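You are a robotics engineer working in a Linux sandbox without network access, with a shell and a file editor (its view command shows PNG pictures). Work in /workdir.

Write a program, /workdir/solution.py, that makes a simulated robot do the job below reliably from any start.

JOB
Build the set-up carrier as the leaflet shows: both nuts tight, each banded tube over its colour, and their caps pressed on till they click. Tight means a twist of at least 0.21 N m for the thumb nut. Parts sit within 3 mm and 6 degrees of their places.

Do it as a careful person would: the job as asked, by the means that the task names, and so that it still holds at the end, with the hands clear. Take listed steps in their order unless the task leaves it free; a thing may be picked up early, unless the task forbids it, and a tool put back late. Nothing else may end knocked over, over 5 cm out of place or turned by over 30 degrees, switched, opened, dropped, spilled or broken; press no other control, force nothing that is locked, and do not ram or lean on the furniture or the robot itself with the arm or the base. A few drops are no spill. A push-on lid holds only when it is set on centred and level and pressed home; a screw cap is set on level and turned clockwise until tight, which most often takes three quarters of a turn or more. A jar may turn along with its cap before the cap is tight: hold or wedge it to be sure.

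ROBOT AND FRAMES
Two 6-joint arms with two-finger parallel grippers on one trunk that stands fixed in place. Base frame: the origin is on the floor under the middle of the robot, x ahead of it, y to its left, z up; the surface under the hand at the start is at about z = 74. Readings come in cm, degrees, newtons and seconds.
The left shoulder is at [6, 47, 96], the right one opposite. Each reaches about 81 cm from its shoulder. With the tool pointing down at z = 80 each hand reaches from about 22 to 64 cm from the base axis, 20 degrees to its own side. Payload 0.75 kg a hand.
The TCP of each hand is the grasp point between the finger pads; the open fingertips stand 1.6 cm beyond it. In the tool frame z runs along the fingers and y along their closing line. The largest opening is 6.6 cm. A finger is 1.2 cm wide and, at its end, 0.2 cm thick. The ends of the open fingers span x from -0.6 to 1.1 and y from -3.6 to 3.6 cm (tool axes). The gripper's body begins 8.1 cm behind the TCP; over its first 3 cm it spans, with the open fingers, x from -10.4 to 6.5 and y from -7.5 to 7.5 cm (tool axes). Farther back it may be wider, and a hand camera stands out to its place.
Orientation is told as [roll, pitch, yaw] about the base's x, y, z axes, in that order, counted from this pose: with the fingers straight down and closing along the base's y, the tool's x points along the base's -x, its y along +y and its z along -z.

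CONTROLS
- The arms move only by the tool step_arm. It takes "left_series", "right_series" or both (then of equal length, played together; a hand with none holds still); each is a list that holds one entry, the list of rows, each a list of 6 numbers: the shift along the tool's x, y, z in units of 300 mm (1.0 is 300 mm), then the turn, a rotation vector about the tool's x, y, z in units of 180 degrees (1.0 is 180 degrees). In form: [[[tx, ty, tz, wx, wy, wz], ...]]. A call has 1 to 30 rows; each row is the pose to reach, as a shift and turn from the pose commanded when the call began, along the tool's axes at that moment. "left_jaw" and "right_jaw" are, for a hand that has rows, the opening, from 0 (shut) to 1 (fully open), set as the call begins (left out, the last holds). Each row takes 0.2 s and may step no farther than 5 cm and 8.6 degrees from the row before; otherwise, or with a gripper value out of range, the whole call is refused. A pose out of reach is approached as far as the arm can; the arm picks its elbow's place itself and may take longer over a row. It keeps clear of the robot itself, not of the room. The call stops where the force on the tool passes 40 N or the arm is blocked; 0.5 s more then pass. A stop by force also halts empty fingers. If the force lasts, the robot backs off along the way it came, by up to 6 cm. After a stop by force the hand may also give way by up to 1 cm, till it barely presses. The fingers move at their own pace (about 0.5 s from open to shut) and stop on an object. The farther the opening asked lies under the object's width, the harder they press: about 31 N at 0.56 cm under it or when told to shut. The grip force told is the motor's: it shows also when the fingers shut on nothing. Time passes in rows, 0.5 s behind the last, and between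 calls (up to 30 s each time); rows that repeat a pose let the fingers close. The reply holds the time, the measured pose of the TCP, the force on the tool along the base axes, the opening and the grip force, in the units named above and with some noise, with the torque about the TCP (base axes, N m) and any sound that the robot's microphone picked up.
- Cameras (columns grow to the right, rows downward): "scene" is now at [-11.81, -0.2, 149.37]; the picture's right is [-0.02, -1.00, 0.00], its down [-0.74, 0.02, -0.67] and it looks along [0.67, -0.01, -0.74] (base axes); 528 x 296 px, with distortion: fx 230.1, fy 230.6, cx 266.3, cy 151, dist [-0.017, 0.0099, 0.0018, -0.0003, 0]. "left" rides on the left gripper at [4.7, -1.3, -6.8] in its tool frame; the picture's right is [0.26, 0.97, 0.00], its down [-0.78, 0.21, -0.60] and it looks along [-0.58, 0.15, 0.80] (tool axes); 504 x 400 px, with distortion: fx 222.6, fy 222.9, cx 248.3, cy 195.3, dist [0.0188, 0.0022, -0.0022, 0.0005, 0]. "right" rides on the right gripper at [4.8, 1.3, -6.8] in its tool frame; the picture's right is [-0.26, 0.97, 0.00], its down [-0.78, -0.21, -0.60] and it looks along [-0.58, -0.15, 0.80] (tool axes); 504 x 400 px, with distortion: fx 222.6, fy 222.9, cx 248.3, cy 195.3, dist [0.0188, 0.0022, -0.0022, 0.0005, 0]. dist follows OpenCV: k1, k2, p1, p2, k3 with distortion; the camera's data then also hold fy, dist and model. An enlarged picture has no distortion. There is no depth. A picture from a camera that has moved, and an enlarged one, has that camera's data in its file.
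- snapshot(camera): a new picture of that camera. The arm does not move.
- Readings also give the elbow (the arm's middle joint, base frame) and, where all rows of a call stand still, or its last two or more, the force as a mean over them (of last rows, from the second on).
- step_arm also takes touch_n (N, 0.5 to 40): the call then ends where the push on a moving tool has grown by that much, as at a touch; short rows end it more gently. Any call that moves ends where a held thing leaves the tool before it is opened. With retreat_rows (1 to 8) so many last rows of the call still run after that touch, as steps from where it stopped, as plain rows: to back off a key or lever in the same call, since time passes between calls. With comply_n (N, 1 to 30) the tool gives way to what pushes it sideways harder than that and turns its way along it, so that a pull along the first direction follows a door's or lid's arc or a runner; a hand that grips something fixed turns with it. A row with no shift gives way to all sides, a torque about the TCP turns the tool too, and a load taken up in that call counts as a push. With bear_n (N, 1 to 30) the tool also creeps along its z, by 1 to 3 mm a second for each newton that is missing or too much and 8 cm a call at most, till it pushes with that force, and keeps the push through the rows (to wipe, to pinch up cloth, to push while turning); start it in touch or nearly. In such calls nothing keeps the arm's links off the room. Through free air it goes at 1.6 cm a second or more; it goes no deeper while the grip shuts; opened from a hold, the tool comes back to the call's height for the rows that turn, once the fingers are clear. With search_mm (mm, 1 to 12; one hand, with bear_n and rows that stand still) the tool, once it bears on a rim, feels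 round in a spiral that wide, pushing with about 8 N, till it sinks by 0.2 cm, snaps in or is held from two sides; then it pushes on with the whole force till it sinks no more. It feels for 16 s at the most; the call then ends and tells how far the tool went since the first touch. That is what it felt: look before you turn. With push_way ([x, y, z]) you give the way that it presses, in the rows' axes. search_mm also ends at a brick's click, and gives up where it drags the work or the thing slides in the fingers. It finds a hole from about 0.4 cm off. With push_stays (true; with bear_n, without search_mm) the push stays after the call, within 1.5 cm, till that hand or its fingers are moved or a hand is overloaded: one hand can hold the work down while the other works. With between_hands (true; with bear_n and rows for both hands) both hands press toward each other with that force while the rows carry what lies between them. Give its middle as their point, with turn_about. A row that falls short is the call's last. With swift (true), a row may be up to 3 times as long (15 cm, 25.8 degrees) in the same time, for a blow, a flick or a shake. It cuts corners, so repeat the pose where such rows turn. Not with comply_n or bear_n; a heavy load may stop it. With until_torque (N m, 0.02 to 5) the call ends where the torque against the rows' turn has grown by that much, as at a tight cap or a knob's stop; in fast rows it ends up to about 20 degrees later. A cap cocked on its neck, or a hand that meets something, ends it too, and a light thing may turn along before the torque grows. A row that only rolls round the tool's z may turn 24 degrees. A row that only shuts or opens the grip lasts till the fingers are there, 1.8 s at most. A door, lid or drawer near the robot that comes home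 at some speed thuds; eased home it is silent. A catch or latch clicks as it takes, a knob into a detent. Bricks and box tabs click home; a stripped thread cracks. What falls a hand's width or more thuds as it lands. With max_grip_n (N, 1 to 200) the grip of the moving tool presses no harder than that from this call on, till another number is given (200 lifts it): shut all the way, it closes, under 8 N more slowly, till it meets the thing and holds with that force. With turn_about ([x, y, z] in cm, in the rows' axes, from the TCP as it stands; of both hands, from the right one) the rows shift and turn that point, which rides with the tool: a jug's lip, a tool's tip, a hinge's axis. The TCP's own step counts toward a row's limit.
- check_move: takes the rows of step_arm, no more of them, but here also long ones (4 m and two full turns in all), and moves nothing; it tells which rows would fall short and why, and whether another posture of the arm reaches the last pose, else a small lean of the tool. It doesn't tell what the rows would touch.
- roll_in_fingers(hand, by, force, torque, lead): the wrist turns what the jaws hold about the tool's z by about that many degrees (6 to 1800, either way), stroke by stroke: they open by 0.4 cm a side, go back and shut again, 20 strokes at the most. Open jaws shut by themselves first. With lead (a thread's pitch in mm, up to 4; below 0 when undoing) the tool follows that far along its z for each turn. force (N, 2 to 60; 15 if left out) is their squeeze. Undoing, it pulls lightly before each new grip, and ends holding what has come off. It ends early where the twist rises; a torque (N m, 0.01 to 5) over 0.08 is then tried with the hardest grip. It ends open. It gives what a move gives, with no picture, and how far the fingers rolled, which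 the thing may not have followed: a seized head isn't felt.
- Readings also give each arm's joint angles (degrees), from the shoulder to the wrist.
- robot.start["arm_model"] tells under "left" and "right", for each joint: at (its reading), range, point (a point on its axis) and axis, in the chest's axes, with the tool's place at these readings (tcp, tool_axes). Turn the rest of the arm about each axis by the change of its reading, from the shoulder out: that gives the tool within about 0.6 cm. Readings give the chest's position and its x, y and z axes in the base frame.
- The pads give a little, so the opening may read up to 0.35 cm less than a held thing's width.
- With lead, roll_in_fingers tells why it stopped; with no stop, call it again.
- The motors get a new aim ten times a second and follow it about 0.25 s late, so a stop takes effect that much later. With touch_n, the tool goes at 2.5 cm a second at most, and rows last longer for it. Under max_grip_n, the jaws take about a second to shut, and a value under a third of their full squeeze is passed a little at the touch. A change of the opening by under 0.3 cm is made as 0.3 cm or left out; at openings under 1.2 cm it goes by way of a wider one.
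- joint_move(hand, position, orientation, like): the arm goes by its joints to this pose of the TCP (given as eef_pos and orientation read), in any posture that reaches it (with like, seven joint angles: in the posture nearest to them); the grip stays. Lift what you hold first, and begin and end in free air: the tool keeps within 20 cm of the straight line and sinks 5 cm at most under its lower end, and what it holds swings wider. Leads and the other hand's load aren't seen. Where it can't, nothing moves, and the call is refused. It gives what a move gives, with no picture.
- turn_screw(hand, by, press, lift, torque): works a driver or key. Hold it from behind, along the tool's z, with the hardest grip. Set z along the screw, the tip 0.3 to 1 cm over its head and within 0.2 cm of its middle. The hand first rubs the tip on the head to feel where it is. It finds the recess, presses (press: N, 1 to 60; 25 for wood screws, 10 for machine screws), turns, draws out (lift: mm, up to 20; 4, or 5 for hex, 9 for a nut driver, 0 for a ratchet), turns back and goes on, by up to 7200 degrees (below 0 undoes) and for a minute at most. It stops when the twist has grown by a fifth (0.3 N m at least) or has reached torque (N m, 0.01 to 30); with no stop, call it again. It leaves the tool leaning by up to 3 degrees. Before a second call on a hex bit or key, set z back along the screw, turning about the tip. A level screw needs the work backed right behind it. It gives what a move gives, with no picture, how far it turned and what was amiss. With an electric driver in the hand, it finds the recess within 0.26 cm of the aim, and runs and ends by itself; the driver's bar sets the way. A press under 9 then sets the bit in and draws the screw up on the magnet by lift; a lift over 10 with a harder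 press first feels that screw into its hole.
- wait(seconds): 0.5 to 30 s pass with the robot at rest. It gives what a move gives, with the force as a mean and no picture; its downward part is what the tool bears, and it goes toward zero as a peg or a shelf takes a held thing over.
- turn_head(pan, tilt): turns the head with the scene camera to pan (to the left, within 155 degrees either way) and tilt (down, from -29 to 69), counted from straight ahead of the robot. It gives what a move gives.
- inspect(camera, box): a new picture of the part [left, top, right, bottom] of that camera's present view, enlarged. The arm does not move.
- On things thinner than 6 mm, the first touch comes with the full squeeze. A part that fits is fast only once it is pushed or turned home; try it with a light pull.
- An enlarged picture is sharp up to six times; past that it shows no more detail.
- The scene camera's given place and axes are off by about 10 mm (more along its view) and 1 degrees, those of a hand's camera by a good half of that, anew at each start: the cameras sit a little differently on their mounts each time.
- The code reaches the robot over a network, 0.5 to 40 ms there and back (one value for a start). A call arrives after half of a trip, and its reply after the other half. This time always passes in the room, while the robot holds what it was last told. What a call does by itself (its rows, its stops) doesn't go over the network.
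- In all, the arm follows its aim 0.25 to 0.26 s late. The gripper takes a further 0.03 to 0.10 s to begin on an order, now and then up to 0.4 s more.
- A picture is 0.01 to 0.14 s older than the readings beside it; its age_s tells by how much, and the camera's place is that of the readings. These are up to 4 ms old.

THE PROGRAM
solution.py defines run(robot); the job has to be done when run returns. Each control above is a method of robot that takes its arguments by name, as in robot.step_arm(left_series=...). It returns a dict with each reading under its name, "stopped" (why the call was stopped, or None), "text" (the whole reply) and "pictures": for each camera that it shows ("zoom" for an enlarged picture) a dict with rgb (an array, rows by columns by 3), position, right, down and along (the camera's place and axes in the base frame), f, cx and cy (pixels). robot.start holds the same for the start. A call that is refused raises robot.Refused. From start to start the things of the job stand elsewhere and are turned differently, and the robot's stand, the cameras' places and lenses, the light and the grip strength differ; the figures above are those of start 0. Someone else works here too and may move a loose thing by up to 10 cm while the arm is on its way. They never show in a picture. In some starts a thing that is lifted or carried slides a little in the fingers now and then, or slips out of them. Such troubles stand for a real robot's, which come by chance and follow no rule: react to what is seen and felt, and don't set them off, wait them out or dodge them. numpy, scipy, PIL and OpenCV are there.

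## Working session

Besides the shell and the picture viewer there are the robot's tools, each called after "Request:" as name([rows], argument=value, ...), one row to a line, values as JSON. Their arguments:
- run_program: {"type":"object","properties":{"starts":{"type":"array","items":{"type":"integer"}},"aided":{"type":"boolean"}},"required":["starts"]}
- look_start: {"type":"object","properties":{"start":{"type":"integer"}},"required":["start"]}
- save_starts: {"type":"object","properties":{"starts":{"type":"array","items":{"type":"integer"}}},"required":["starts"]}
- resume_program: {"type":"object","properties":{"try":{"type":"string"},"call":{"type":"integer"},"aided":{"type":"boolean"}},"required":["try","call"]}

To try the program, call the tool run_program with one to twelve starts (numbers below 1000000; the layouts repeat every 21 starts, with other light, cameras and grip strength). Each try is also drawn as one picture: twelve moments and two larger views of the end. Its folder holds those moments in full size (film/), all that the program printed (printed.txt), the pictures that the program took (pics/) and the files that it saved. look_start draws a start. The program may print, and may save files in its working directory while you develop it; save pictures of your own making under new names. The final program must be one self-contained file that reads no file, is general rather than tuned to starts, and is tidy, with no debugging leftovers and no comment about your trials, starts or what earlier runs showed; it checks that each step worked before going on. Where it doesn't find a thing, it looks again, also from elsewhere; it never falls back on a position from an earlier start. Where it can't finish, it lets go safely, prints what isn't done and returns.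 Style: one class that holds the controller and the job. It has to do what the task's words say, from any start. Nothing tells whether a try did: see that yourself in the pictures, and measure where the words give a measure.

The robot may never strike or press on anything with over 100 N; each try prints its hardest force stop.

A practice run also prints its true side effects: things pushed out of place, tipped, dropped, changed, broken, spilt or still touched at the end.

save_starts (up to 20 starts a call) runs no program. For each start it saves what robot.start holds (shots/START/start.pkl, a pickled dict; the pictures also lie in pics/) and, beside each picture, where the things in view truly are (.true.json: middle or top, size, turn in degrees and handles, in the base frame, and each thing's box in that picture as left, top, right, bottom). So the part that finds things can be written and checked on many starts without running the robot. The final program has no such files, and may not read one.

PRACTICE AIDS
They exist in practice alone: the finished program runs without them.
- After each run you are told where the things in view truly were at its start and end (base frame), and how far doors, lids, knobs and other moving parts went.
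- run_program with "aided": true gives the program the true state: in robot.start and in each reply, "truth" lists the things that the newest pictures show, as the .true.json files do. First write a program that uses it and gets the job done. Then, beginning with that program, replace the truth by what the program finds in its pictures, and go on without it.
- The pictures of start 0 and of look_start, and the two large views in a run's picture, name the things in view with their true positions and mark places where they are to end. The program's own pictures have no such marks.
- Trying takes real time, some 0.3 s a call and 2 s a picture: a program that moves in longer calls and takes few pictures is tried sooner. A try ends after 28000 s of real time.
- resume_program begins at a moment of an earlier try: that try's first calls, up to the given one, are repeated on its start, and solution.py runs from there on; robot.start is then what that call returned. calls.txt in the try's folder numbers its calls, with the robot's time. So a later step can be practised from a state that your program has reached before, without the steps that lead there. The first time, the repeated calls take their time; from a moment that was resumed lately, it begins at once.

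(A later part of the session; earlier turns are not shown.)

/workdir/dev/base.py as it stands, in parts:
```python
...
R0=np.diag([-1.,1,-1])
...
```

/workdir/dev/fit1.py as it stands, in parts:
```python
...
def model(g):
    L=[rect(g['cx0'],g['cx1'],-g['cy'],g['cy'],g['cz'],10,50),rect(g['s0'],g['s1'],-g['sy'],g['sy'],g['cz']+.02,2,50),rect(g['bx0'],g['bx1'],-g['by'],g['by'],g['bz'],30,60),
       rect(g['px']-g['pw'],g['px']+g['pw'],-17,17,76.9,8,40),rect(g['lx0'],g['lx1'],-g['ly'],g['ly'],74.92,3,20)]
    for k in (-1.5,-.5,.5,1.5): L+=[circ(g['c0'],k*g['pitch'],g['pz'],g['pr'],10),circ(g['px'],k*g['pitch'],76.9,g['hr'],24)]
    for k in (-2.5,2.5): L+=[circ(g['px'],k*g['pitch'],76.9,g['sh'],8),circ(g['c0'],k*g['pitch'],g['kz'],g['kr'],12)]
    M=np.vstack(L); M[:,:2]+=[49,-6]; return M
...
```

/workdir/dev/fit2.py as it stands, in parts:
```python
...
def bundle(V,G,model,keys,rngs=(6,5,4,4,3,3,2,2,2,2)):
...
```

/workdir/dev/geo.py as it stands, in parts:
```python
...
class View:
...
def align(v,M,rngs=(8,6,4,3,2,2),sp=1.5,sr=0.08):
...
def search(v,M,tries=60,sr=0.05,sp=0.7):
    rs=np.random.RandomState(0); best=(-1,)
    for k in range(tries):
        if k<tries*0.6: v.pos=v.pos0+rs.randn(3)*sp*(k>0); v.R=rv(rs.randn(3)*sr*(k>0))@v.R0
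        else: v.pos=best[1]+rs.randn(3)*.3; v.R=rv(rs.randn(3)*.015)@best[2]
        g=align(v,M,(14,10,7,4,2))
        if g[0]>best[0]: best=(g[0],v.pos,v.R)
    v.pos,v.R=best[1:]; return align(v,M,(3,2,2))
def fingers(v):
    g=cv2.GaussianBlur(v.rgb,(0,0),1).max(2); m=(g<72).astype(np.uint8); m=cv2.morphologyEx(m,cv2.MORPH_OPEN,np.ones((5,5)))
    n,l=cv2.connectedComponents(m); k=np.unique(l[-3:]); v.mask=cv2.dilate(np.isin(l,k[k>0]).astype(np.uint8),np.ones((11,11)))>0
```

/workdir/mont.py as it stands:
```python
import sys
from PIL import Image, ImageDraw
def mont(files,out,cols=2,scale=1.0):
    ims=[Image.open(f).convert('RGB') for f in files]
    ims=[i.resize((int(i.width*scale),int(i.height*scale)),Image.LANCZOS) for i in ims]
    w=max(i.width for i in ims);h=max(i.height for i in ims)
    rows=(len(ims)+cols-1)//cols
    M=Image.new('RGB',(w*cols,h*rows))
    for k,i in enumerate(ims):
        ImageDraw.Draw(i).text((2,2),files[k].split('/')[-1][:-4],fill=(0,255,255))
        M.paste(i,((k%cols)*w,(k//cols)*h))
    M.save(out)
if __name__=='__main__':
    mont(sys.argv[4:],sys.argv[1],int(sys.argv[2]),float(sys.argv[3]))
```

Request:
run_program(starts=[2,6,13,14], aided=true)

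```text
start 2: the program ran to its end; ended at 98 s after 168 calls; force stops 0; side effects: none; picture: runs/006_start2/film.png
truly, at the start (base frame, cm): short yellow cup middle [54.8, 18.8, 77.6], turned 83.0 degrees; short yellow cup middle [63.9, 27.7, 77.6], turned 65.0 degrees; short yellow cup middle [63.4, 7.3, 77.6], turned -119.0 degrees; short yellow cup middle [51.9, 26.6, 77.6], turned 143.0 degrees; keeper plate middle [40.5, -6.0, 76.6], turned -90.0 degrees; blue-banded master tube middle [52.5, -29.5, 80.4], turned -90.0 degrees; white-banded master tube middle [60.5, -29.5, 80.4], turned -90.0 degrees; green-banded master tube middle [52.5, -36.5, 80.4], turned -90.0 degrees; orange-banded master tube middle [60.5, -36.5, 80.4], turned -90.0 degrees; thumb nut middle [34.0, 13.0, 75.7], turned 83.0 degrees; thumb nut middle [31.7, 24.7, 75.2], turned 74.0 degrees; small red cap middle [33.3, -17.4, 75.6], turned 65.0 degrees; small red cap middle [47.7, -37.0, 75.6], turned -105.0 degrees; small red cap middle [31.7, -36.6, 75.3], turned 68.0 degrees; small red cap middle [48.4, -42.9, 74.7], turned 24.0 degrees; carrier kit board middle [49.0, -6.0, 75.5], turned -90.0 degrees
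truly, at the end (base frame, cm): short yellow cup middle [54.8, 18.8, 77.6], turned 83.0 degrees; short yellow cup middle [63.9, 27.7, 77.6], turned 65.0 degrees; short yellow cup middle [63.4, 7.3, 77.6], turned -119.0 degrees; short yellow cup middle [51.9, 26.6, 77.6], turned 143.0 degrees; keeper plate middle [40.5, -6.0, 76.6], turned -90.0 degrees; blue-banded master tube middle [52.5, -29.5, 80.4], turned -90.0 degrees; white-banded master tube middle [60.5, -29.5, 80.4], turned -90.0 degrees; green-banded master tube middle [52.5, -36.5, 80.4], turned -90.0 degrees; orange-banded master tube middle [60.5, -36.5, 80.4], turned -90.0 degrees; thumb nut middle [34.0, 13.0, 75.7], turned 83.0 degrees; thumb nut middle [31.7, 24.7, 75.2], turned 74.0 degrees; small red cap middle [33.3, -17.4, 75.6], turned 65.0 degrees; small red cap middle [47.7, -37.0, 75.6], turned -105.0 degrees; small red cap middle [31.7, -36.6, 75.3], turned 68.0 degrees; small red cap middle [48.4, -42.9, 74.7], turned 24.0 degrees; brown mailer right front ear middle [45.3, 64.0, 74.1], turned to -0.0 degrees (shut 90.0, open 0.0)
truly, parts that move: brown mailer right front ear turns from 90 (shut) to 0 (open) degrees: -0 at the start, -0 to -0 on the way, -0 at the end
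] [0.0, -19.3, 47.1] F [8.8, 8.6, -1.1] [-0.06, 0.02, -0.11] o 6.6 0.1 None 0.7
134 [43.72 -5.52 91.9 ] t 70.2 [43.54, -6.04, 90.24] [0.6, -20.1, 47.2] F [3.2, 2.2, -0.2] [-0.12, 0.02, 0.0] o 6.6 0.0 None 0.5
136 [43.6  -6.04 92.58] t 70.9 [43.63, -6.31, 90.66] [-1.0, -20.5, 46.5] F [8.6, 7.9, -0.3] [-0.05, 0.07, 0.08] o 6.6 0.1 None 0.6
138 [43.   -6.85 91.84] t 71.6 [42.69, -6.8, 89.88] [0.2, -20.3, 47.1] F [6.8, 8.8, -1.9] [-0.05, 0.06, -0.03] o 6.6 0.0 None 0.5
140 [45.61 -5.21 94.15] t 73.0 [45.16, -5.39, 92.88] [0.5, -8.9, 68.8] F [-10.8, -9.8, -1.8] [-0.07, 0.0, -0.11] o 6.6 0.0 None 0.9
142 [ 51.92 -20.92  95.66] t 75.3 [51.46, -21.06, 93.78] [-0.6, 2.5, 12.9] F [-3.5, -2.0, -3.2] [0.11, -0.03, 0.08] o 6.6 0.2 None 1.7
144 [ 36.13 -17.45  95.62] t 77.3 [36.11, -17.63, 94.55] [0.4, -22.8, 54.5] F [6.2, 6.0, 0.7] [-0.08, 0.04, -0.01] o 6.6 0.2 None 1.3
146 [ 48.1  -23.19  93.6 ] t 79.2 [47.45, -23.42, 92.68] [-0.4, -1.2, 13.6] F [-7.7, -4.9, -2.1] [0.05, 0.04, 0.06] o 6.6 0.1 None 1.3
148 [ 34.63 -21.25  92.59] t 81.1 [34.64, -21.41, 91.7] [0.3, -1.5, 57.4] F [7.0, 6.3, 0.4] [-0.03, 0.02, -0.1] o 6.6 0.1 None 1.3
150 [ 38.83 -24.65  93.07] t 82.6 [38.58, -24.5, 92.0] [-0.1, -9.4, 25.7] F [6.9, 5.6, -0.1] [-0.03, 0.1, 0.07] o 6.6 0.0 None 1.3
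152 [ 52.04 -12.33  93.73] t 84.6 [51.84, -12.69, 92.5] [0.6, -9.0, 58.4] F [-11.0, -8.5, -2.3] [-0.1, 0.03, -0.09] o 6.6 0.1 None 1.4
154 [ 32.68 -19.34  95.56] t 86.6 [32.69, -19.42, 94.58] [0.0, 1.3, 47.3] F [7.0, 6.0, -0.1] [0.09, -0.01, 0.07] o 6.6 0.0 None 1.5
156 [ 39.17 -22.19  94.23] t 87.9 [39.0, -22.19, 93.18] [-0.2, -14.0, 34.8] F [7.0, 5.5, -0.1] [-0.01, 0.12, 0.06] o 6.6 0.0 None 1.2
158 [ 45.82 -10.8   92.04] t 89.4 [45.38, -11.46, 90.9] [-0.3, -11.0, 33.1] F [-7.5, -8.4, -1.0] [0.0, 0.02, 0.09] o 6.6 0.1 None 1.4
160 [ 43.38 -23.33  93.71] t 90.9 [43.57, -23.21, 92.38] [-0.1, -0.9, 25.8] F [8.0, 5.5, -1.1] [0.01, -0.1, -0.06] o 6.6 0.1 None 1.2
162 [ 52.5  -23.74  95.38] t 92.2 [51.75, -23.92, 94.38] [-0.5, -20.8, 13.7] F [-8.3, -4.7, -0.8] [-0.03, 0.12, 0.08] o 6.6 0.0 None 0.9
164 [33.92 -9.55 93.26] t 94.4 [33.68, -10.09, 92.51] [0.0, 1.2, 58.1] F [-6.2, -8.0, -1.9] [-0.01, -0.07, -0.1] o 6.6 0.1 None 1.7
166 [ 41.1  -21.33  92.74] t 96.1 [40.9, -21.28, 91.54] [-0.5, -14.2, 23.8] F [6.4, 5.4, -0.8] [0.04, 0.04, 0.04] o 6.6 0.0 None 1.7
168 jm [30, -55, 100] [0, 0, 0] t 97.9 [30.11, -54.93, 99.61] [0.2, 0.5, 0.0] F [5.9, -0.5, 1.6] [-0.08, -0.08, -0.07] o 6.6 0.0 None 1.3
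real 168.1477551460266

start 6: the program ran to its end; ended at 100 s after 168 calls; force stops 0; side effects: none; picture: runs/006_start6/film.png
truly, at the start (base frame, cm): short yellow cup middle [37.8, 21.6, 77.6], turned -137.0 degrees; short yellow cup middle [37.8, 38.9, 77.6], turned 69.0 degrees; short yellow cup middle [72.1, 39.2, 77.3], turned -91.0 degrees; short yellow cup middle [52.5, 32.5, 77.6], turned -74.0 degrees; keeper plate middle [45.5, 9.0, 76.6], turned -90.0 degrees; blue-banded master tube middle [57.5, -14.5, 80.4], turned -90.0 degrees; white-banded master tube middle [65.5, -14.5, 80.4], turned -90.0 degrees; green-banded master tube middle [57.5, -21.5, 80.4], turned -90.0 degrees; orange-banded master tube middle [65.5, -21.5, 80.4], turned -90.0 degrees; thumb nut middle [41.3, 31.6, 75.7], turned 144.0 degrees; thumb nut middle [55.8, 39.2, 75.7], turned -21.0 degrees; small red cap middle [39.2, 8.6, 75.6], turned 43.0 degrees; small red cap middle [38.2, -12.4, 75.6], turned 103.0 degrees; small red cap middle [46.7, -24.3, 75.6], turned 67.0 degrees; small red cap middle [40.7, -23.4, 75.6], turned -22.0 degrees; carrier kit board middle [54.0, 9.0, 75.5], turned -90.0 degrees
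truly, at the end (base frame, cm): short yellow cup middle [37.8, 21.6, 77.6], turned -137.0 degrees; short yellow cup middle [37.8, 38.9, 77.6], turned 69.0 degrees; short yellow cup middle [72.1, 39.2, 77.3], turned -91.0 degrees; short yellow cup middle [52.5, 32.5, 77.6], turned -74.0 degrees; keeper plate middle [45.5, 9.0, 76.6], turned -90.0 degrees; blue-banded master tube middle [57.5, -14.5, 80.4], turned -90.0 degrees; white-banded master tube middle [65.5, -14.5, 80.4], turned -90.0 degrees; green-banded master tube middle [57.5, -21.5, 80.4], turned -90.0 degrees; orange-banded master tube middle [65.5, -21.5, 80.4], turned -90.0 degrees; thumb nut middle [41.3, 31.6, 75.7], turned 144.0 degrees; thumb nut middle [55.8, 39.2, 75.7], turned -21.0 degrees; small red cap middle [39.2, 8.6, 75.6], turned 43.0 degrees; small red cap middle [38.2, -12.4, 75.6], turned 103.0 degrees; small red cap middle [46.7, -24.3, 75.6], turned 67.0 degrees; small red cap middle [40.7, -23.4, 75.6], turned -22.0 degrees; brown mailer right front ear middle [50.3, 79.0, 74.1], turned to -0.0 degrees (shut 90.0, open 0.0)
truly, parts that move: brown mailer right front ear turns from 90 (shut) to 0 (open) degrees: -0 at the start, -0 to -0 on the way, -0 at the end
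, 47.2] F [7.1, 8.8, -0.9] [-0.04, 0.12, -0.02] o 6.6 0.1 None 0.5
134 [43.72 -5.52 91.9 ] t 72.2 [43.66, -6.24, 90.23] [0.3, -20.0, 47.2] F [0.5, 0.0, -2.0] [-0.12, 0.06, 0.02] o 6.6 0.0 None 0.5
136 [43.6  -6.04 92.58] t 72.9 [43.73, -6.43, 90.74] [-1.0, -20.3, 46.6] F [7.7, 8.7, -2.5] [0.03, -0.09, 0.07] o 6.6 0.1 None 0.5
138 [43.   -6.85 91.84] t 73.7 [42.63, -6.92, 89.96] [0.1, -20.4, 47.3] F [6.8, 9.6, -0.9] [-0.11, 0.04, -0.09] o 6.6 0.0 None 0.6
140 [45.61 -5.21 94.15] t 75.0 [45.13, -5.34, 92.96] [0.4, -8.9, 68.7] F [-10.8, -10.0, -2.4] [-0.03, -0.04, -0.11] o 6.6 0.1 None 0.8
142 [ 51.92 -20.92  95.66] t 77.4 [51.55, -21.16, 93.61] [-0.7, 2.4, 13.1] F [-3.5, -2.2, -4.2] [-0.01, -0.06, 0.09] o 6.6 0.0 None 1.7
144 [ 36.13 -17.45  95.62] t 79.3 [36.19, -17.78, 94.59] [0.3, -23.1, 54.1] F [6.0, 5.3, 0.0] [-0.06, 0.04, -0.03] o 6.6 0.1 None 1.5
146 [ 48.1  -23.19  93.6 ] t 81.3 [47.64, -23.33, 92.63] [-0.4, -1.2, 13.9] F [-8.1, -5.0, -0.8] [0.0, -0.02, 0.11] o 6.6 0.0 None 1.4
148 [ 34.63 -21.25  92.59] t 83.2 [34.76, -21.51, 91.63] [0.5, -1.5, 57.2] F [6.7, 5.6, 0.0] [-0.1, 0.0, -0.08] o 6.6 0.1 None 1.3
150 [ 38.83 -24.65  93.07] t 84.8 [38.54, -24.53, 92.13] [0.0, -9.3, 25.6] F [6.1, 5.6, -0.5] [-0.03, 0.12, 0.09] o 6.6 0.1 None 1.1
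152 [ 52.04 -12.33  93.73] t 86.9 [51.57, -12.58, 92.49] [0.5, -9.0, 58.6] F [-11.8, -6.9, -2.0] [0.0, -0.08, -0.12] o 6.6 0.0 None 2.2
154 [ 32.68 -19.34  95.56] t 88.9 [32.87, -19.6, 94.72] [0.0, 1.2, 47.2] F [6.1, 4.0, 0.4] [0.08, -0.07, 0.06] o 6.6 0.1 None 1.6
156 [ 39.17 -22.19  94.23] t 90.0 [39.04, -22.32, 93.28] [-0.1, -13.9, 35.2] F [6.8, 4.4, -0.3] [-0.04, 0.03, 0.08] o 6.6 0.1 None 1.2
158 [ 45.82 -10.8   92.04] t 91.6 [45.53, -11.45, 91.08] [-0.2, -10.9, 32.9] F [-6.7, -7.5, -1.2] [0.04, -0.01, 0.05] o 6.6 0.1 None 1.1
160 [ 43.38 -23.33  93.71] t 93.1 [43.31, -23.35, 92.4] [-0.3, -0.9, 25.7] F [7.7, 5.7, -0.4] [-0.03, -0.09, -0.09] o 6.6 0.1 None 1.2
162 [ 52.5  -23.74  95.38] t 94.5 [51.74, -23.69, 94.32] [-0.4, -20.9, 13.7] F [-7.0, -3.6, -0.8] [-0.02, 0.13, 0.05] o 6.6 0.1 None 1.5
164 [33.92 -9.55 93.26] t 96.6 [33.82, -10.17, 92.53] [0.1, 1.2, 58.2] F [-5.3, -7.9, -1.2] [0.01, -0.08, -0.06] o 6.6 0.1 None 1.5
166 [ 41.1  -21.33  92.74] t 98.3 [40.93, -21.38, 91.65] [-0.6, -14.4, 23.7] F [7.3, 5.4, -0.6] [0.0, 0.08, 0.04] o 6.6 0.1 None 1.1
168 jm [30, -55, 100] [0, 0, 0] t 100.2 [30.08, -54.89, 99.59] [0.1, 0.8, 0.3] F [5.6, -0.3, 1.7] [-0.07, -0.08, -0.09] o 6.6 0.2 None 1.6
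real 171.6848692893982

start 13: the program ran to its end; ended at 104 s after 168 calls; force stops 0; side effects: none; picture: runs/006_start13/film.png
truly, at the start (base frame, cm): short yellow cup middle [40.2, 34.7, 77.6], turned -27.0 degrees; short yellow cup middle [63.3, 3.7, 77.6], turned 49.0 degrees; short yellow cup middle [30.8, 28.1, 77.3], turned 170.0 degrees; short yellow cup middle [53.5, 36.6, 77.6], turned -5.0 degrees; keeper plate middle [40.5, 4.0, 76.6], turned -90.0 degrees; blue-banded master tube middle [52.5, -19.5, 80.4], turned -90.0 degrees; white-banded master tube middle [60.5, -19.5, 80.4], turned -90.0 degrees; green-banded master tube middle [52.5, -26.5, 80.4], turned -90.0 degrees; orange-banded master tube middle [60.5, -26.5, 80.4], turned -90.0 degrees; thumb nut middle [31.5, 37.1, 75.3], turned -102.0 degrees; thumb nut middle [31.3, 8.4, 75.2], turned 66.0 degrees; small red cap middle [47.1, -8.2, 75.6], turned -32.0 degrees; small red cap middle [33.2, -32.5, 74.7], turned -84.0 degrees; small red cap middle [33.6, -20.5, 75.6], turned 167.0 degrees; small red cap middle [33.4, -4.6, 75.6], turned -53.0 degrees; carrier kit board middle [49.0, 4.0, 75.5], turned -90.0 degrees
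truly, at the end (base frame, cm): short yellow cup middle [40.2, 34.7, 77.6], turned -27.0 degrees; short yellow cup middle [63.3, 3.7, 77.6], turned 49.0 degrees; short yellow cup middle [30.8, 28.1, 77.3], turned 170.0 degrees; short yellow cup middle [53.5, 36.6, 77.6], turned -5.0 degrees; keeper plate middle [40.5, 4.0, 76.6], turned -90.0 degrees; blue-banded master tube middle [52.5, -19.5, 80.4], turned -90.0 degrees; white-banded master tube middle [60.5, -19.5, 80.4], turned -90.0 degrees; green-banded master tube middle [52.5, -26.5, 80.4], turned -90.0 degrees; orange-banded master tube middle [60.5, -26.5, 80.4], turned -90.0 degrees; thumb nut middle [31.5, 37.1, 75.3], turned -102.0 degrees; thumb nut middle [31.3, 8.4, 75.2], turned 66.0 degrees; small red cap middle [47.1, -8.2, 75.6], turned -32.0 degrees; small red cap middle [33.2, -32.5, 74.7], turned -84.0 degrees; small red cap middle [33.6, -20.5, 75.6], turned 167.0 degrees; small red cap middle [33.4, -4.6, 75.6], turned -53.0 degrees; brown mailer right front ear middle [45.3, 74.0, 74.1], turned to -0.0 degrees (shut 90.0, open 0.0)
truly, parts that move: brown mailer right front ear turns from 90 (shut) to 0 (open) degrees: -0 at the start, -0 to -0 on the way, -0 at the end
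9.1, -0.4] [-0.06, 0.08, -0.06] o 6.59 0.1 None 0.6
134 [43.72 -5.52 91.9 ] t 74.9 [43.49, -6.19, 90.09] [0.3, -19.6, 47.5] F [1.3, 1.1, -1.9] [-0.13, -0.01, 0.08] o 6.59 0.1 None 0.5
136 [43.6  -6.04 92.58] t 75.7 [43.56, -6.37, 90.56] [-0.9, -20.2, 46.6] F [8.6, 8.2, -1.6] [0.1, -0.02, 0.07] o 6.59 0.2 None 0.6
138 [43.   -6.85 91.84] t 76.5 [42.6, -6.82, 89.9] [0.0, -20.3, 47.4] F [6.3, 8.7, -1.0] [-0.12, 0.01, -0.03] o 6.59 0.0 None 0.7
140 [45.61 -5.21 94.15] t 77.8 [45.17, -5.29, 93.03] [0.5, -9.0, 68.9] F [-10.8, -9.2, -1.3] [-0.05, -0.02, -0.07] o 6.59 0.2 None 1.2
142 [ 51.92 -20.92  95.66] t 80.4 [51.63, -21.04, 94.06] [-0.6, 2.1, 12.8] F [-5.9, -3.8, -3.6] [0.02, -0.04, 0.11] o 6.59 0.0 None 1.6
144 [ 36.13 -17.45  95.62] t 82.6 [36.23, -17.69, 94.43] [0.2, -22.9, 54.6] F [5.9, 5.3, 0.7] [-0.13, 0.1, -0.05] o 6.59 0.0 None 1.5
146 [ 48.1  -23.19  93.6 ] t 84.6 [47.67, -23.35, 92.75] [-0.3, -1.4, 13.7] F [-7.4, -4.8, -1.0] [0.03, -0.04, 0.06] o 6.59 0.1 None 1.5
148 [ 34.63 -21.25  92.59] t 86.6 [34.7, -21.51, 91.58] [0.5, -1.3, 57.4] F [6.0, 5.7, -1.1] [-0.08, 0.01, -0.02] o 6.59 0.2 None 1.3
150 [ 38.83 -24.65  93.07] t 88.2 [38.52, -24.63, 92.06] [-0.2, -9.2, 25.7] F [6.0, 5.2, 0.0] [0.0, 0.09, 0.05] o 6.59 0.1 None 1.3
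152 [ 52.04 -12.33  93.73] t 90.1 [51.93, -12.94, 92.6] [0.6, -9.0, 58.1] F [-10.7, -7.4, -1.9] [-0.05, -0.04, -0.11] o 6.59 0.0 None 1.7
154 [ 32.68 -19.34  95.56] t 92.1 [32.84, -19.3, 94.85] [0.1, 1.3, 47.2] F [5.1, 6.0, -0.9] [0.09, 0.0, 0.06] o 6.59 0.1 None 2.0
156 [ 39.17 -22.19  94.23] t 93.3 [38.84, -22.17, 93.24] [-0.2, -13.7, 34.9] F [6.6, 4.8, -0.5] [-0.01, 0.07, 0.08] o 6.59 0.1 None 1.0
158 [ 45.82 -10.8   92.04] t 95.0 [45.47, -11.4, 91.04] [-0.4, -11.0, 32.9] F [-7.0, -8.2, -0.5] [0.09, -0.04, 0.06] o 6.59 0.1 None 1.9
160 [ 43.38 -23.33  93.71] t 96.6 [43.23, -23.44, 92.32] [-0.6, -0.9, 25.9] F [7.4, 5.0, -1.9] [0.01, -0.08, -0.07] o 6.59 0.0 None 1.6
162 [ 52.5  -23.74  95.38] t 98.0 [51.87, -23.7, 94.42] [-0.3, -20.8, 13.5] F [-7.9, -4.6, -0.5] [0.01, 0.11, 0.07] o 6.59 0.0 None 1.0
164 [33.92 -9.55 93.26] t 100.1 [33.84, -10.02, 92.5] [-0.2, 1.0, 58.2] F [-6.2, -7.4, -0.7] [0.01, -0.14, -0.03] o 6.59 0.0 None 1.2
166 [ 41.1  -21.33  92.74] t 101.9 [40.93, -21.44, 91.47] [-0.3, -14.1, 23.7] F [6.9, 5.3, -0.3] [-0.01, 0.06, 0.06] o 6.59 0.1 None 1.2
168 jm [30, -55, 100] [0, 0, 0] t 103.8 [30.11, -54.94, 99.52] [0.2, 0.7, -0.1] F [5.8, -0.8, 2.5] [-0.1, -0.05, -0.07] o 6.59 0.1 None 2.1
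real 173.4713010787964

start 14: the program ran to its end; ended at 100 s after 168 calls; force stops 0; side effects: none; picture: runs/006_start14/film.png
truly, at the start (base frame, cm): short yellow cup middle [59.2, -7.4, 77.6], turned -23.0 degrees; short yellow cup middle [27.7, 7.9, 77.6], turned -25.0 degrees; short yellow cup middle [46.0, 17.5, 77.6], turned -90.0 degrees; short yellow cup middle [37.1, 26.6, 77.6], turned 165.0 degrees; keeper plate middle [35.5, -6.0, 76.6], turned -90.0 degrees; blue-banded master tube middle [47.5, -29.5, 80.4], turned -90.0 degrees; white-banded master tube middle [55.5, -29.5, 80.4], turned -90.0 degrees; green-banded master tube middle [47.5, -36.5, 80.4], turned -90.0 degrees; orange-banded master tube middle [55.5, -36.5, 80.4], turned -90.0 degrees; thumb nut middle [33.7, 15.2, 75.7], turned 149.0 degrees; thumb nut middle [26.1, 25.2, 75.4], turned -113.0 degrees; small red cap middle [56.8, -25.5, 75.6], turned 5.0 degrees; small red cap middle [29.0, -25.0, 75.6], turned 74.0 degrees; small red cap middle [46.6, -41.8, 75.3], turned 54.0 degrees; small red cap middle [41.5, -38.6, 75.6], turned 47.0 degrees; carrier kit board middle [44.0, -6.0, 75.5], turned -90.0 degrees
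truly, at the end (base frame, cm): short yellow cup middle [59.2, -7.4, 77.6], turned -23.0 degrees; short yellow cup middle [27.7, 7.9, 77.6], turned -25.0 degrees; short yellow cup middle [46.0, 17.5, 77.6], turned -90.0 degrees; short yellow cup middle [37.1, 26.6, 77.6], turned 165.0 degrees; keeper plate middle [35.5, -6.0, 76.6], turned -90.0 degrees; blue-banded master tube middle [47.5, -29.5, 80.4], turned -90.0 degrees; white-banded master tube middle [55.5, -29.5, 80.4], turned -90.0 degrees; green-banded master tube middle [47.5, -36.5, 80.4], turned -90.0 degrees; orange-banded master tube middle [55.5, -36.5, 80.4], turned -90.0 degrees; thumb nut middle [33.7, 15.2, 75.7], turned 149.0 degrees; thumb nut middle [26.1, 25.2, 75.4], turned -113.0 degrees; small red cap middle [56.8, -25.5, 75.6], turned 5.0 degrees; small red cap middle [29.0, -25.0, 75.6], turned 74.0 degrees; small red cap middle [46.6, -41.8, 75.3], turned 54.0 degrees; small red cap middle [41.5, -38.6, 75.6], turned 47.0 degrees; brown mailer right front ear middle [40.3, 64.0, 74.1], turned to -0.0 degrees (shut 90.0, open 0.0)
truly, parts that move: brown mailer right front ear turns from 90 (shut) to 0 (open) degrees: -0 at the start, -0 to -0 on the way, -0 at the end
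 47.2] F [9.0, 9.1, -0.3] [-0.09, 0.09, -0.09] o 6.6 0.1 None 0.7
134 [43.72 -5.52 91.9 ] t 71.7 [43.71, -6.22, 90.12] [0.7, -19.9, 47.1] F [2.9, 2.8, -0.7] [-0.08, 0.08, -0.05] o 6.6 0.0 None 0.5
136 [43.6  -6.04 92.58] t 72.5 [43.72, -6.34, 90.61] [-0.9, -20.6, 46.6] F [8.4, 8.2, -1.9] [0.07, -0.04, 0.07] o 6.6 0.0 None 0.6
138 [43.   -6.85 91.84] t 73.2 [42.61, -6.82, 89.91] [0.4, -20.3, 47.3] F [7.4, 9.9, -2.3] [-0.06, 0.07, -0.11] o 6.6 0.0 None 0.6
140 [45.61 -5.21 94.15] t 74.5 [45.09, -5.22, 92.94] [0.4, -8.9, 69.0] F [-10.4, -10.7, -1.6] [-0.05, -0.04, -0.1] o 6.6 0.0 None 1.0
142 [ 51.92 -20.92  95.66] t 76.9 [51.5, -21.02, 93.32] [-0.7, 2.5, 12.9] F [-2.5, -0.9, -4.7] [0.09, -0.03, 0.11] o 6.6 0.0 None 1.8
144 [ 36.13 -17.45  95.62] t 78.8 [36.26, -17.78, 94.52] [0.2, -22.9, 54.3] F [6.9, 5.5, -0.7] [-0.02, 0.03, -0.11] o 6.6 0.0 None 1.3
146 [ 48.1  -23.19  93.6 ] t 80.7 [47.45, -23.27, 92.68] [-0.4, -1.2, 13.8] F [-9.6, -4.3, -1.8] [0.03, 0.04, 0.1] o 6.6 0.1 None 1.4
148 [ 34.63 -21.25  92.59] t 82.8 [34.67, -21.47, 91.6] [0.6, -1.4, 57.4] F [6.6, 5.8, -0.1] [-0.05, 0.01, -0.06] o 6.6 0.0 None 1.5
150 [ 38.83 -24.65  93.07] t 84.3 [38.63, -24.61, 92.1] [-0.3, -9.5, 25.6] F [6.6, 5.5, -0.2] [-0.03, 0.09, 0.07] o 6.6 0.1 None 1.3
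152 [ 52.04 -12.33  93.73] t 86.4 [51.66, -12.64, 92.54] [0.7, -9.1, 58.6] F [-12.1, -8.6, -1.6] [0.03, 0.0, -0.11] o 6.6 0.1 None 1.7
154 [ 32.68 -19.34  95.56] t 88.3 [32.96, -19.35, 94.52] [0.3, 1.3, 47.2] F [7.1, 5.7, -0.9] [0.06, -0.03, 0.13] o 6.6 0.1 None 1.9
156 [ 39.17 -22.19  94.23] t 89.5 [38.94, -22.16, 93.08] [-0.1, -13.9, 34.8] F [6.4, 5.0, -0.7] [-0.07, 0.04, 0.06] o 6.6 0.0 None 0.9
158 [ 45.82 -10.8   92.04] t 91.1 [45.55, -11.42, 91.04] [-0.2, -11.0, 32.8] F [-7.6, -8.2, -0.5] [0.08, -0.03, 0.09] o 6.6 0.0 None 1.7
160 [ 43.38 -23.33  93.71] t 92.7 [43.27, -23.27, 92.38] [-0.3, -0.8, 25.8] F [9.1, 6.2, -0.2] [0.03, -0.03, -0.06] o 6.6 0.2 None 1.9
162 [ 52.5  -23.74  95.38] t 94.0 [51.87, -23.71, 94.27] [-0.4, -20.9, 13.6] F [-6.2, -2.7, -0.4] [-0.04, 0.06, 0.07] o 6.6 0.0 None 1.4
164 [33.92 -9.55 93.26] t 96.3 [33.77, -10.04, 92.49] [-0.1, 1.0, 58.2] F [-5.2, -8.7, -2.3] [0.04, -0.07, -0.06] o 6.6 0.2 None 1.5
166 [ 41.1  -21.33  92.74] t 98.0 [40.83, -21.35, 91.53] [-0.4, -14.3, 23.8] F [7.2, 5.2, -0.7] [0.0, 0.04, 0.07] o 6.6 0.1 None 1.1
168 jm [30, -55, 100] [0, 0, 0] t 99.9 [30.18, -54.95, 99.6] [0.2, 0.9, 0.2] F [6.0, -0.2, 2.1] [-0.07, -0.05, -0.12] o 6.6 0.1 None 1.3
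real 173.29574751853943
```

```bash
cd /workdir; ls runs; tail -qn1 runs/00[6-9]*/printed.txt
```

```text
002_start1
004_start0
005_start0
006_start13
006_start14
006_start2
006_start6
real 173.4713010787964
real 173.29574751853943
real 168.1477551460266
real 171.6848692893982
```

```bash
cd /workdir/dev; sed -i "s/^G=dict.*/G=dict(cz=76.7,cx0=-3.6,cx1=3.6,cy=17.5,s0=-3.6,s1=-2.8,sy=16.5,pz=77.2,pr=0.68,pitch=6.2,hr=2.07,sh=0.47,px=-13.5,bx0=-21.45,bx1=11.45,bz=74.9,by=35,pw=2.8,lx0=-20.9,lx1=-19.3,ly=7.5,kz=77.55,kr=1.2,c0=0.)/" fit1.py; cat > fit3.py <<'E'
from fit2 import *
import sys
for s in sys.argv[1:]:
    log=pickle.load(open(f'../runs/006_start{s}/log.pkl','rb')); V=[]; prev={}; M=model(G); tr=[t for t in log[0][2]['truth'] if t['name']=='keeper plate'][0]['centre']; off=np.array([tr[0]-35.5,tr[1]+6,0,0,0,0]); M=M+off
    for i,(n,k,r) in enumerate(log):
        if n=='snapshot' and k['camera']!='scene':
            h=k['camera']; v=View(r['pictures'][h]); fingers(v); g=(0,1,0)
            if h in prev:
                p=prev[h]; v.pos=v.pos0+p.pos-p.pos0; v.R=p.R@p.R0.T@v.R0; g=align(v,M,(12,8,6,4,3,2,2))
            if g[0]<0.6*g[1]: g=search(v,M)
            v.i=i; v.state=r['state']; v.hand=h; v.g=g; v.cmd=log[i-1][2].get('cmd'); V.append(v); prev[h]=v
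    print(s,' '.join(f'{v.g[0]/max(v.g[1],1):.2f}' for v in V))
    bundle(V[::3],dict(G),lambda g:model(g)+off,[k for k in G if k not in('px','bz','cy')])
    for v in V: del v.img,v.mask
    pickle.dump(V,open(f'V6_{s}.pkl','wb'))
E
export OMP_NUM_THREADS=1; python3 fit3.py 2 6 & python3 fit3.py 13 14; wait; cd ..; python3 mont.py v/a.png 3 1 runs/006_start{2,6,13,14}/pics/00[5-7]_zoom.png;  python3 mont.py v/b.png 2 1 runs/006_start{2,6}/pics/010_zoom.png
```

```text
2 0.83 0.85 0.84 0.86 0.85 0.84 0.85 0.84 0.86 0.84 0.84 0.85 0.85 0.85 0.85 0.83 0.83 0.84 0.83 0.83 0.85 0.87 0.85 0.83 0.87 0.69 0.71 0.92 0.84 0.59 0.89 0.48 0.80 0.85 0.88 0.74 0.84 0.45 0.56 0.92 0.93 0.91 0.91 0.91 0.93 0.94 0.90 0.90 0.91 0.90 0.92 0.92 0.91 0.91 0.93 0.91 0.92 0.91 0.92 0.92 0.91 0.92 0.92 0.91 0.90 0.61 0.91 0.77 0.92 0.91 0.79 0.91 0.88 0.93 0.90 0.73 0.93 0.96
{'cz': 76.731, 'cx0': -3.637, 'cx1': 3.604, 's0': -3.654, 's1': -2.802, 'sy': 16.508, 'pz': 77.306, 'pr': 0.685, 'pitch': 6.206, 'hr': 2.073, 'sh': 0.469, 'bx0': -21.428, 'bx1': 11.567, 'by': 34.971, 'pw': 2.773, 'lx0': -20.903, 'lx1': -19.295, 'ly': 7.538, 'kz': 77.594, 'kr': 1.183, 'c0': -0.031}
6 0.86 0.84 0.83 0.83 0.80 0.85 0.82 0.84 0.82 0.83 0.84 0.82 0.82 0.83 0.85 0.84 0.85 0.84 0.85 0.86 0.86 0.84 0.84 0.82 0.83 0.60 0.66 0.76 0.81 0.75 0.81 0.65 0.78 0.72 0.81 0.71 0.80 0.72 0.70 0.87 0.90 0.87 0.85 0.87 0.89 0.87 0.88 0.88 0.88 0.87 0.88 0.87 0.87 0.90 0.88 0.86 0.84 0.88 0.88 0.85 0.88 0.88 0.88 0.89 0.80 0.91 0.85 0.85 0.88 0.80 0.84 0.88 0.85 0.89 0.79 0.84 0.92 0.85
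{'cz': 76.721, 'cx0': -3.67, 'cx1': 3.541, 's0': -3.688, 's1': -2.813, 'sy': 16.533, 'pz': 77.294, 'pr': 0.687, 'pitch': 6.192, 'hr': 2.052, 'sh': 0.454, 'bx0': -21.392, 'bx1': 11.438, 'by': 34.883, 'pw': 2.784, 'lx0': -20.905, 'lx1': -19.28, 'ly': 7.52, 'kz': 77.582, 'kr': 1.198, 'c0': -0.062}
13 0.87 0.86 0.85 0.85 0.85 0.86 0.84 0.85 0.84 0.82 0.86 0.85 0.82 0.86 0.84 0.84 0.85 0.85 0.84 0.86 0.85 0.86 0.86 0.84 0.81 0.61 0.88 0.87 0.79 0.89 0.92 0.49 0.80 0.86 0.86 0.74 0.82 0.84 0.81 0.88 0.89 0.89 0.91 0.89 0.89 0.88 0.88 0.87 0.90 0.90 0.89 0.89 0.91 0.89 0.90 0.88 0.89 0.88 0.89 0.90 0.89 0.87 0.89 0.87 0.88 0.71 0.87 0.66 0.88 0.81 0.88 0.90 0.85 0.90 0.86 0.70 0.90 0.89
{'cz': 76.767, 'cx0': -3.658, 'cx1': 3.59, 's0': -3.672, 's1': -2.817, 'sy': 16.556, 'pz': 77.316, 'pr': 0.684, 'pitch': 6.215, 'hr': 2.067, 'sh': 0.451, 'bx0': -21.456, 'bx1': 11.576, 'by': 34.986, 'pw': 2.79, 'lx0': -20.915, 'lx1': -19.296, 'ly': 7.543, 'kz': 77.619, 'kr': 1.2, 'c0': -0.019}
14 0.84 0.85 0.84 0.86 0.86 0.81 0.83 0.86 0.86 0.86 0.84 0.87 0.82 0.83 0.80 0.83 0.81 0.85 0.85 0.85 0.86 0.84 0.84 0.85 0.83 0.60 0.98 0.45 0.74 0.46 0.59 0.52 0.70 0.41 0.72 0.57 0.79 0.30 0.53 0.77 0.73 0.76 0.76 0.76 0.79 0.78 0.77 0.79 0.77 0.73 0.73 0.73 0.75 0.77 0.76 0.75 0.74 0.77 0.73 0.75 0.77 0.76 0.78 0.79 0.71 0.42 0.75 0.82 0.69 0.94 0.56 0.70 0.88 0.86 0.84 0.80 0.83 0.91
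{'cz': 76.668, 'cx0': -3.627, 'cx1': 3.592, 's0': -3.636, 's1': -2.822, 'sy': 16.49, 'pz': 77.226, 'pr': 0.676, 'pitch': 6.202, 'hr': 2.057, 'sh': 0.458, 'bx0': -21.405, 'bx1': 11.421, 'by': 34.918, 'pw': 2.796, 'lx0': -20.915, 'lx1': -19.296, 'ly': 7.499, 'kz': 77.537, 'kr': 1.186, 'c0': -0.044}
```

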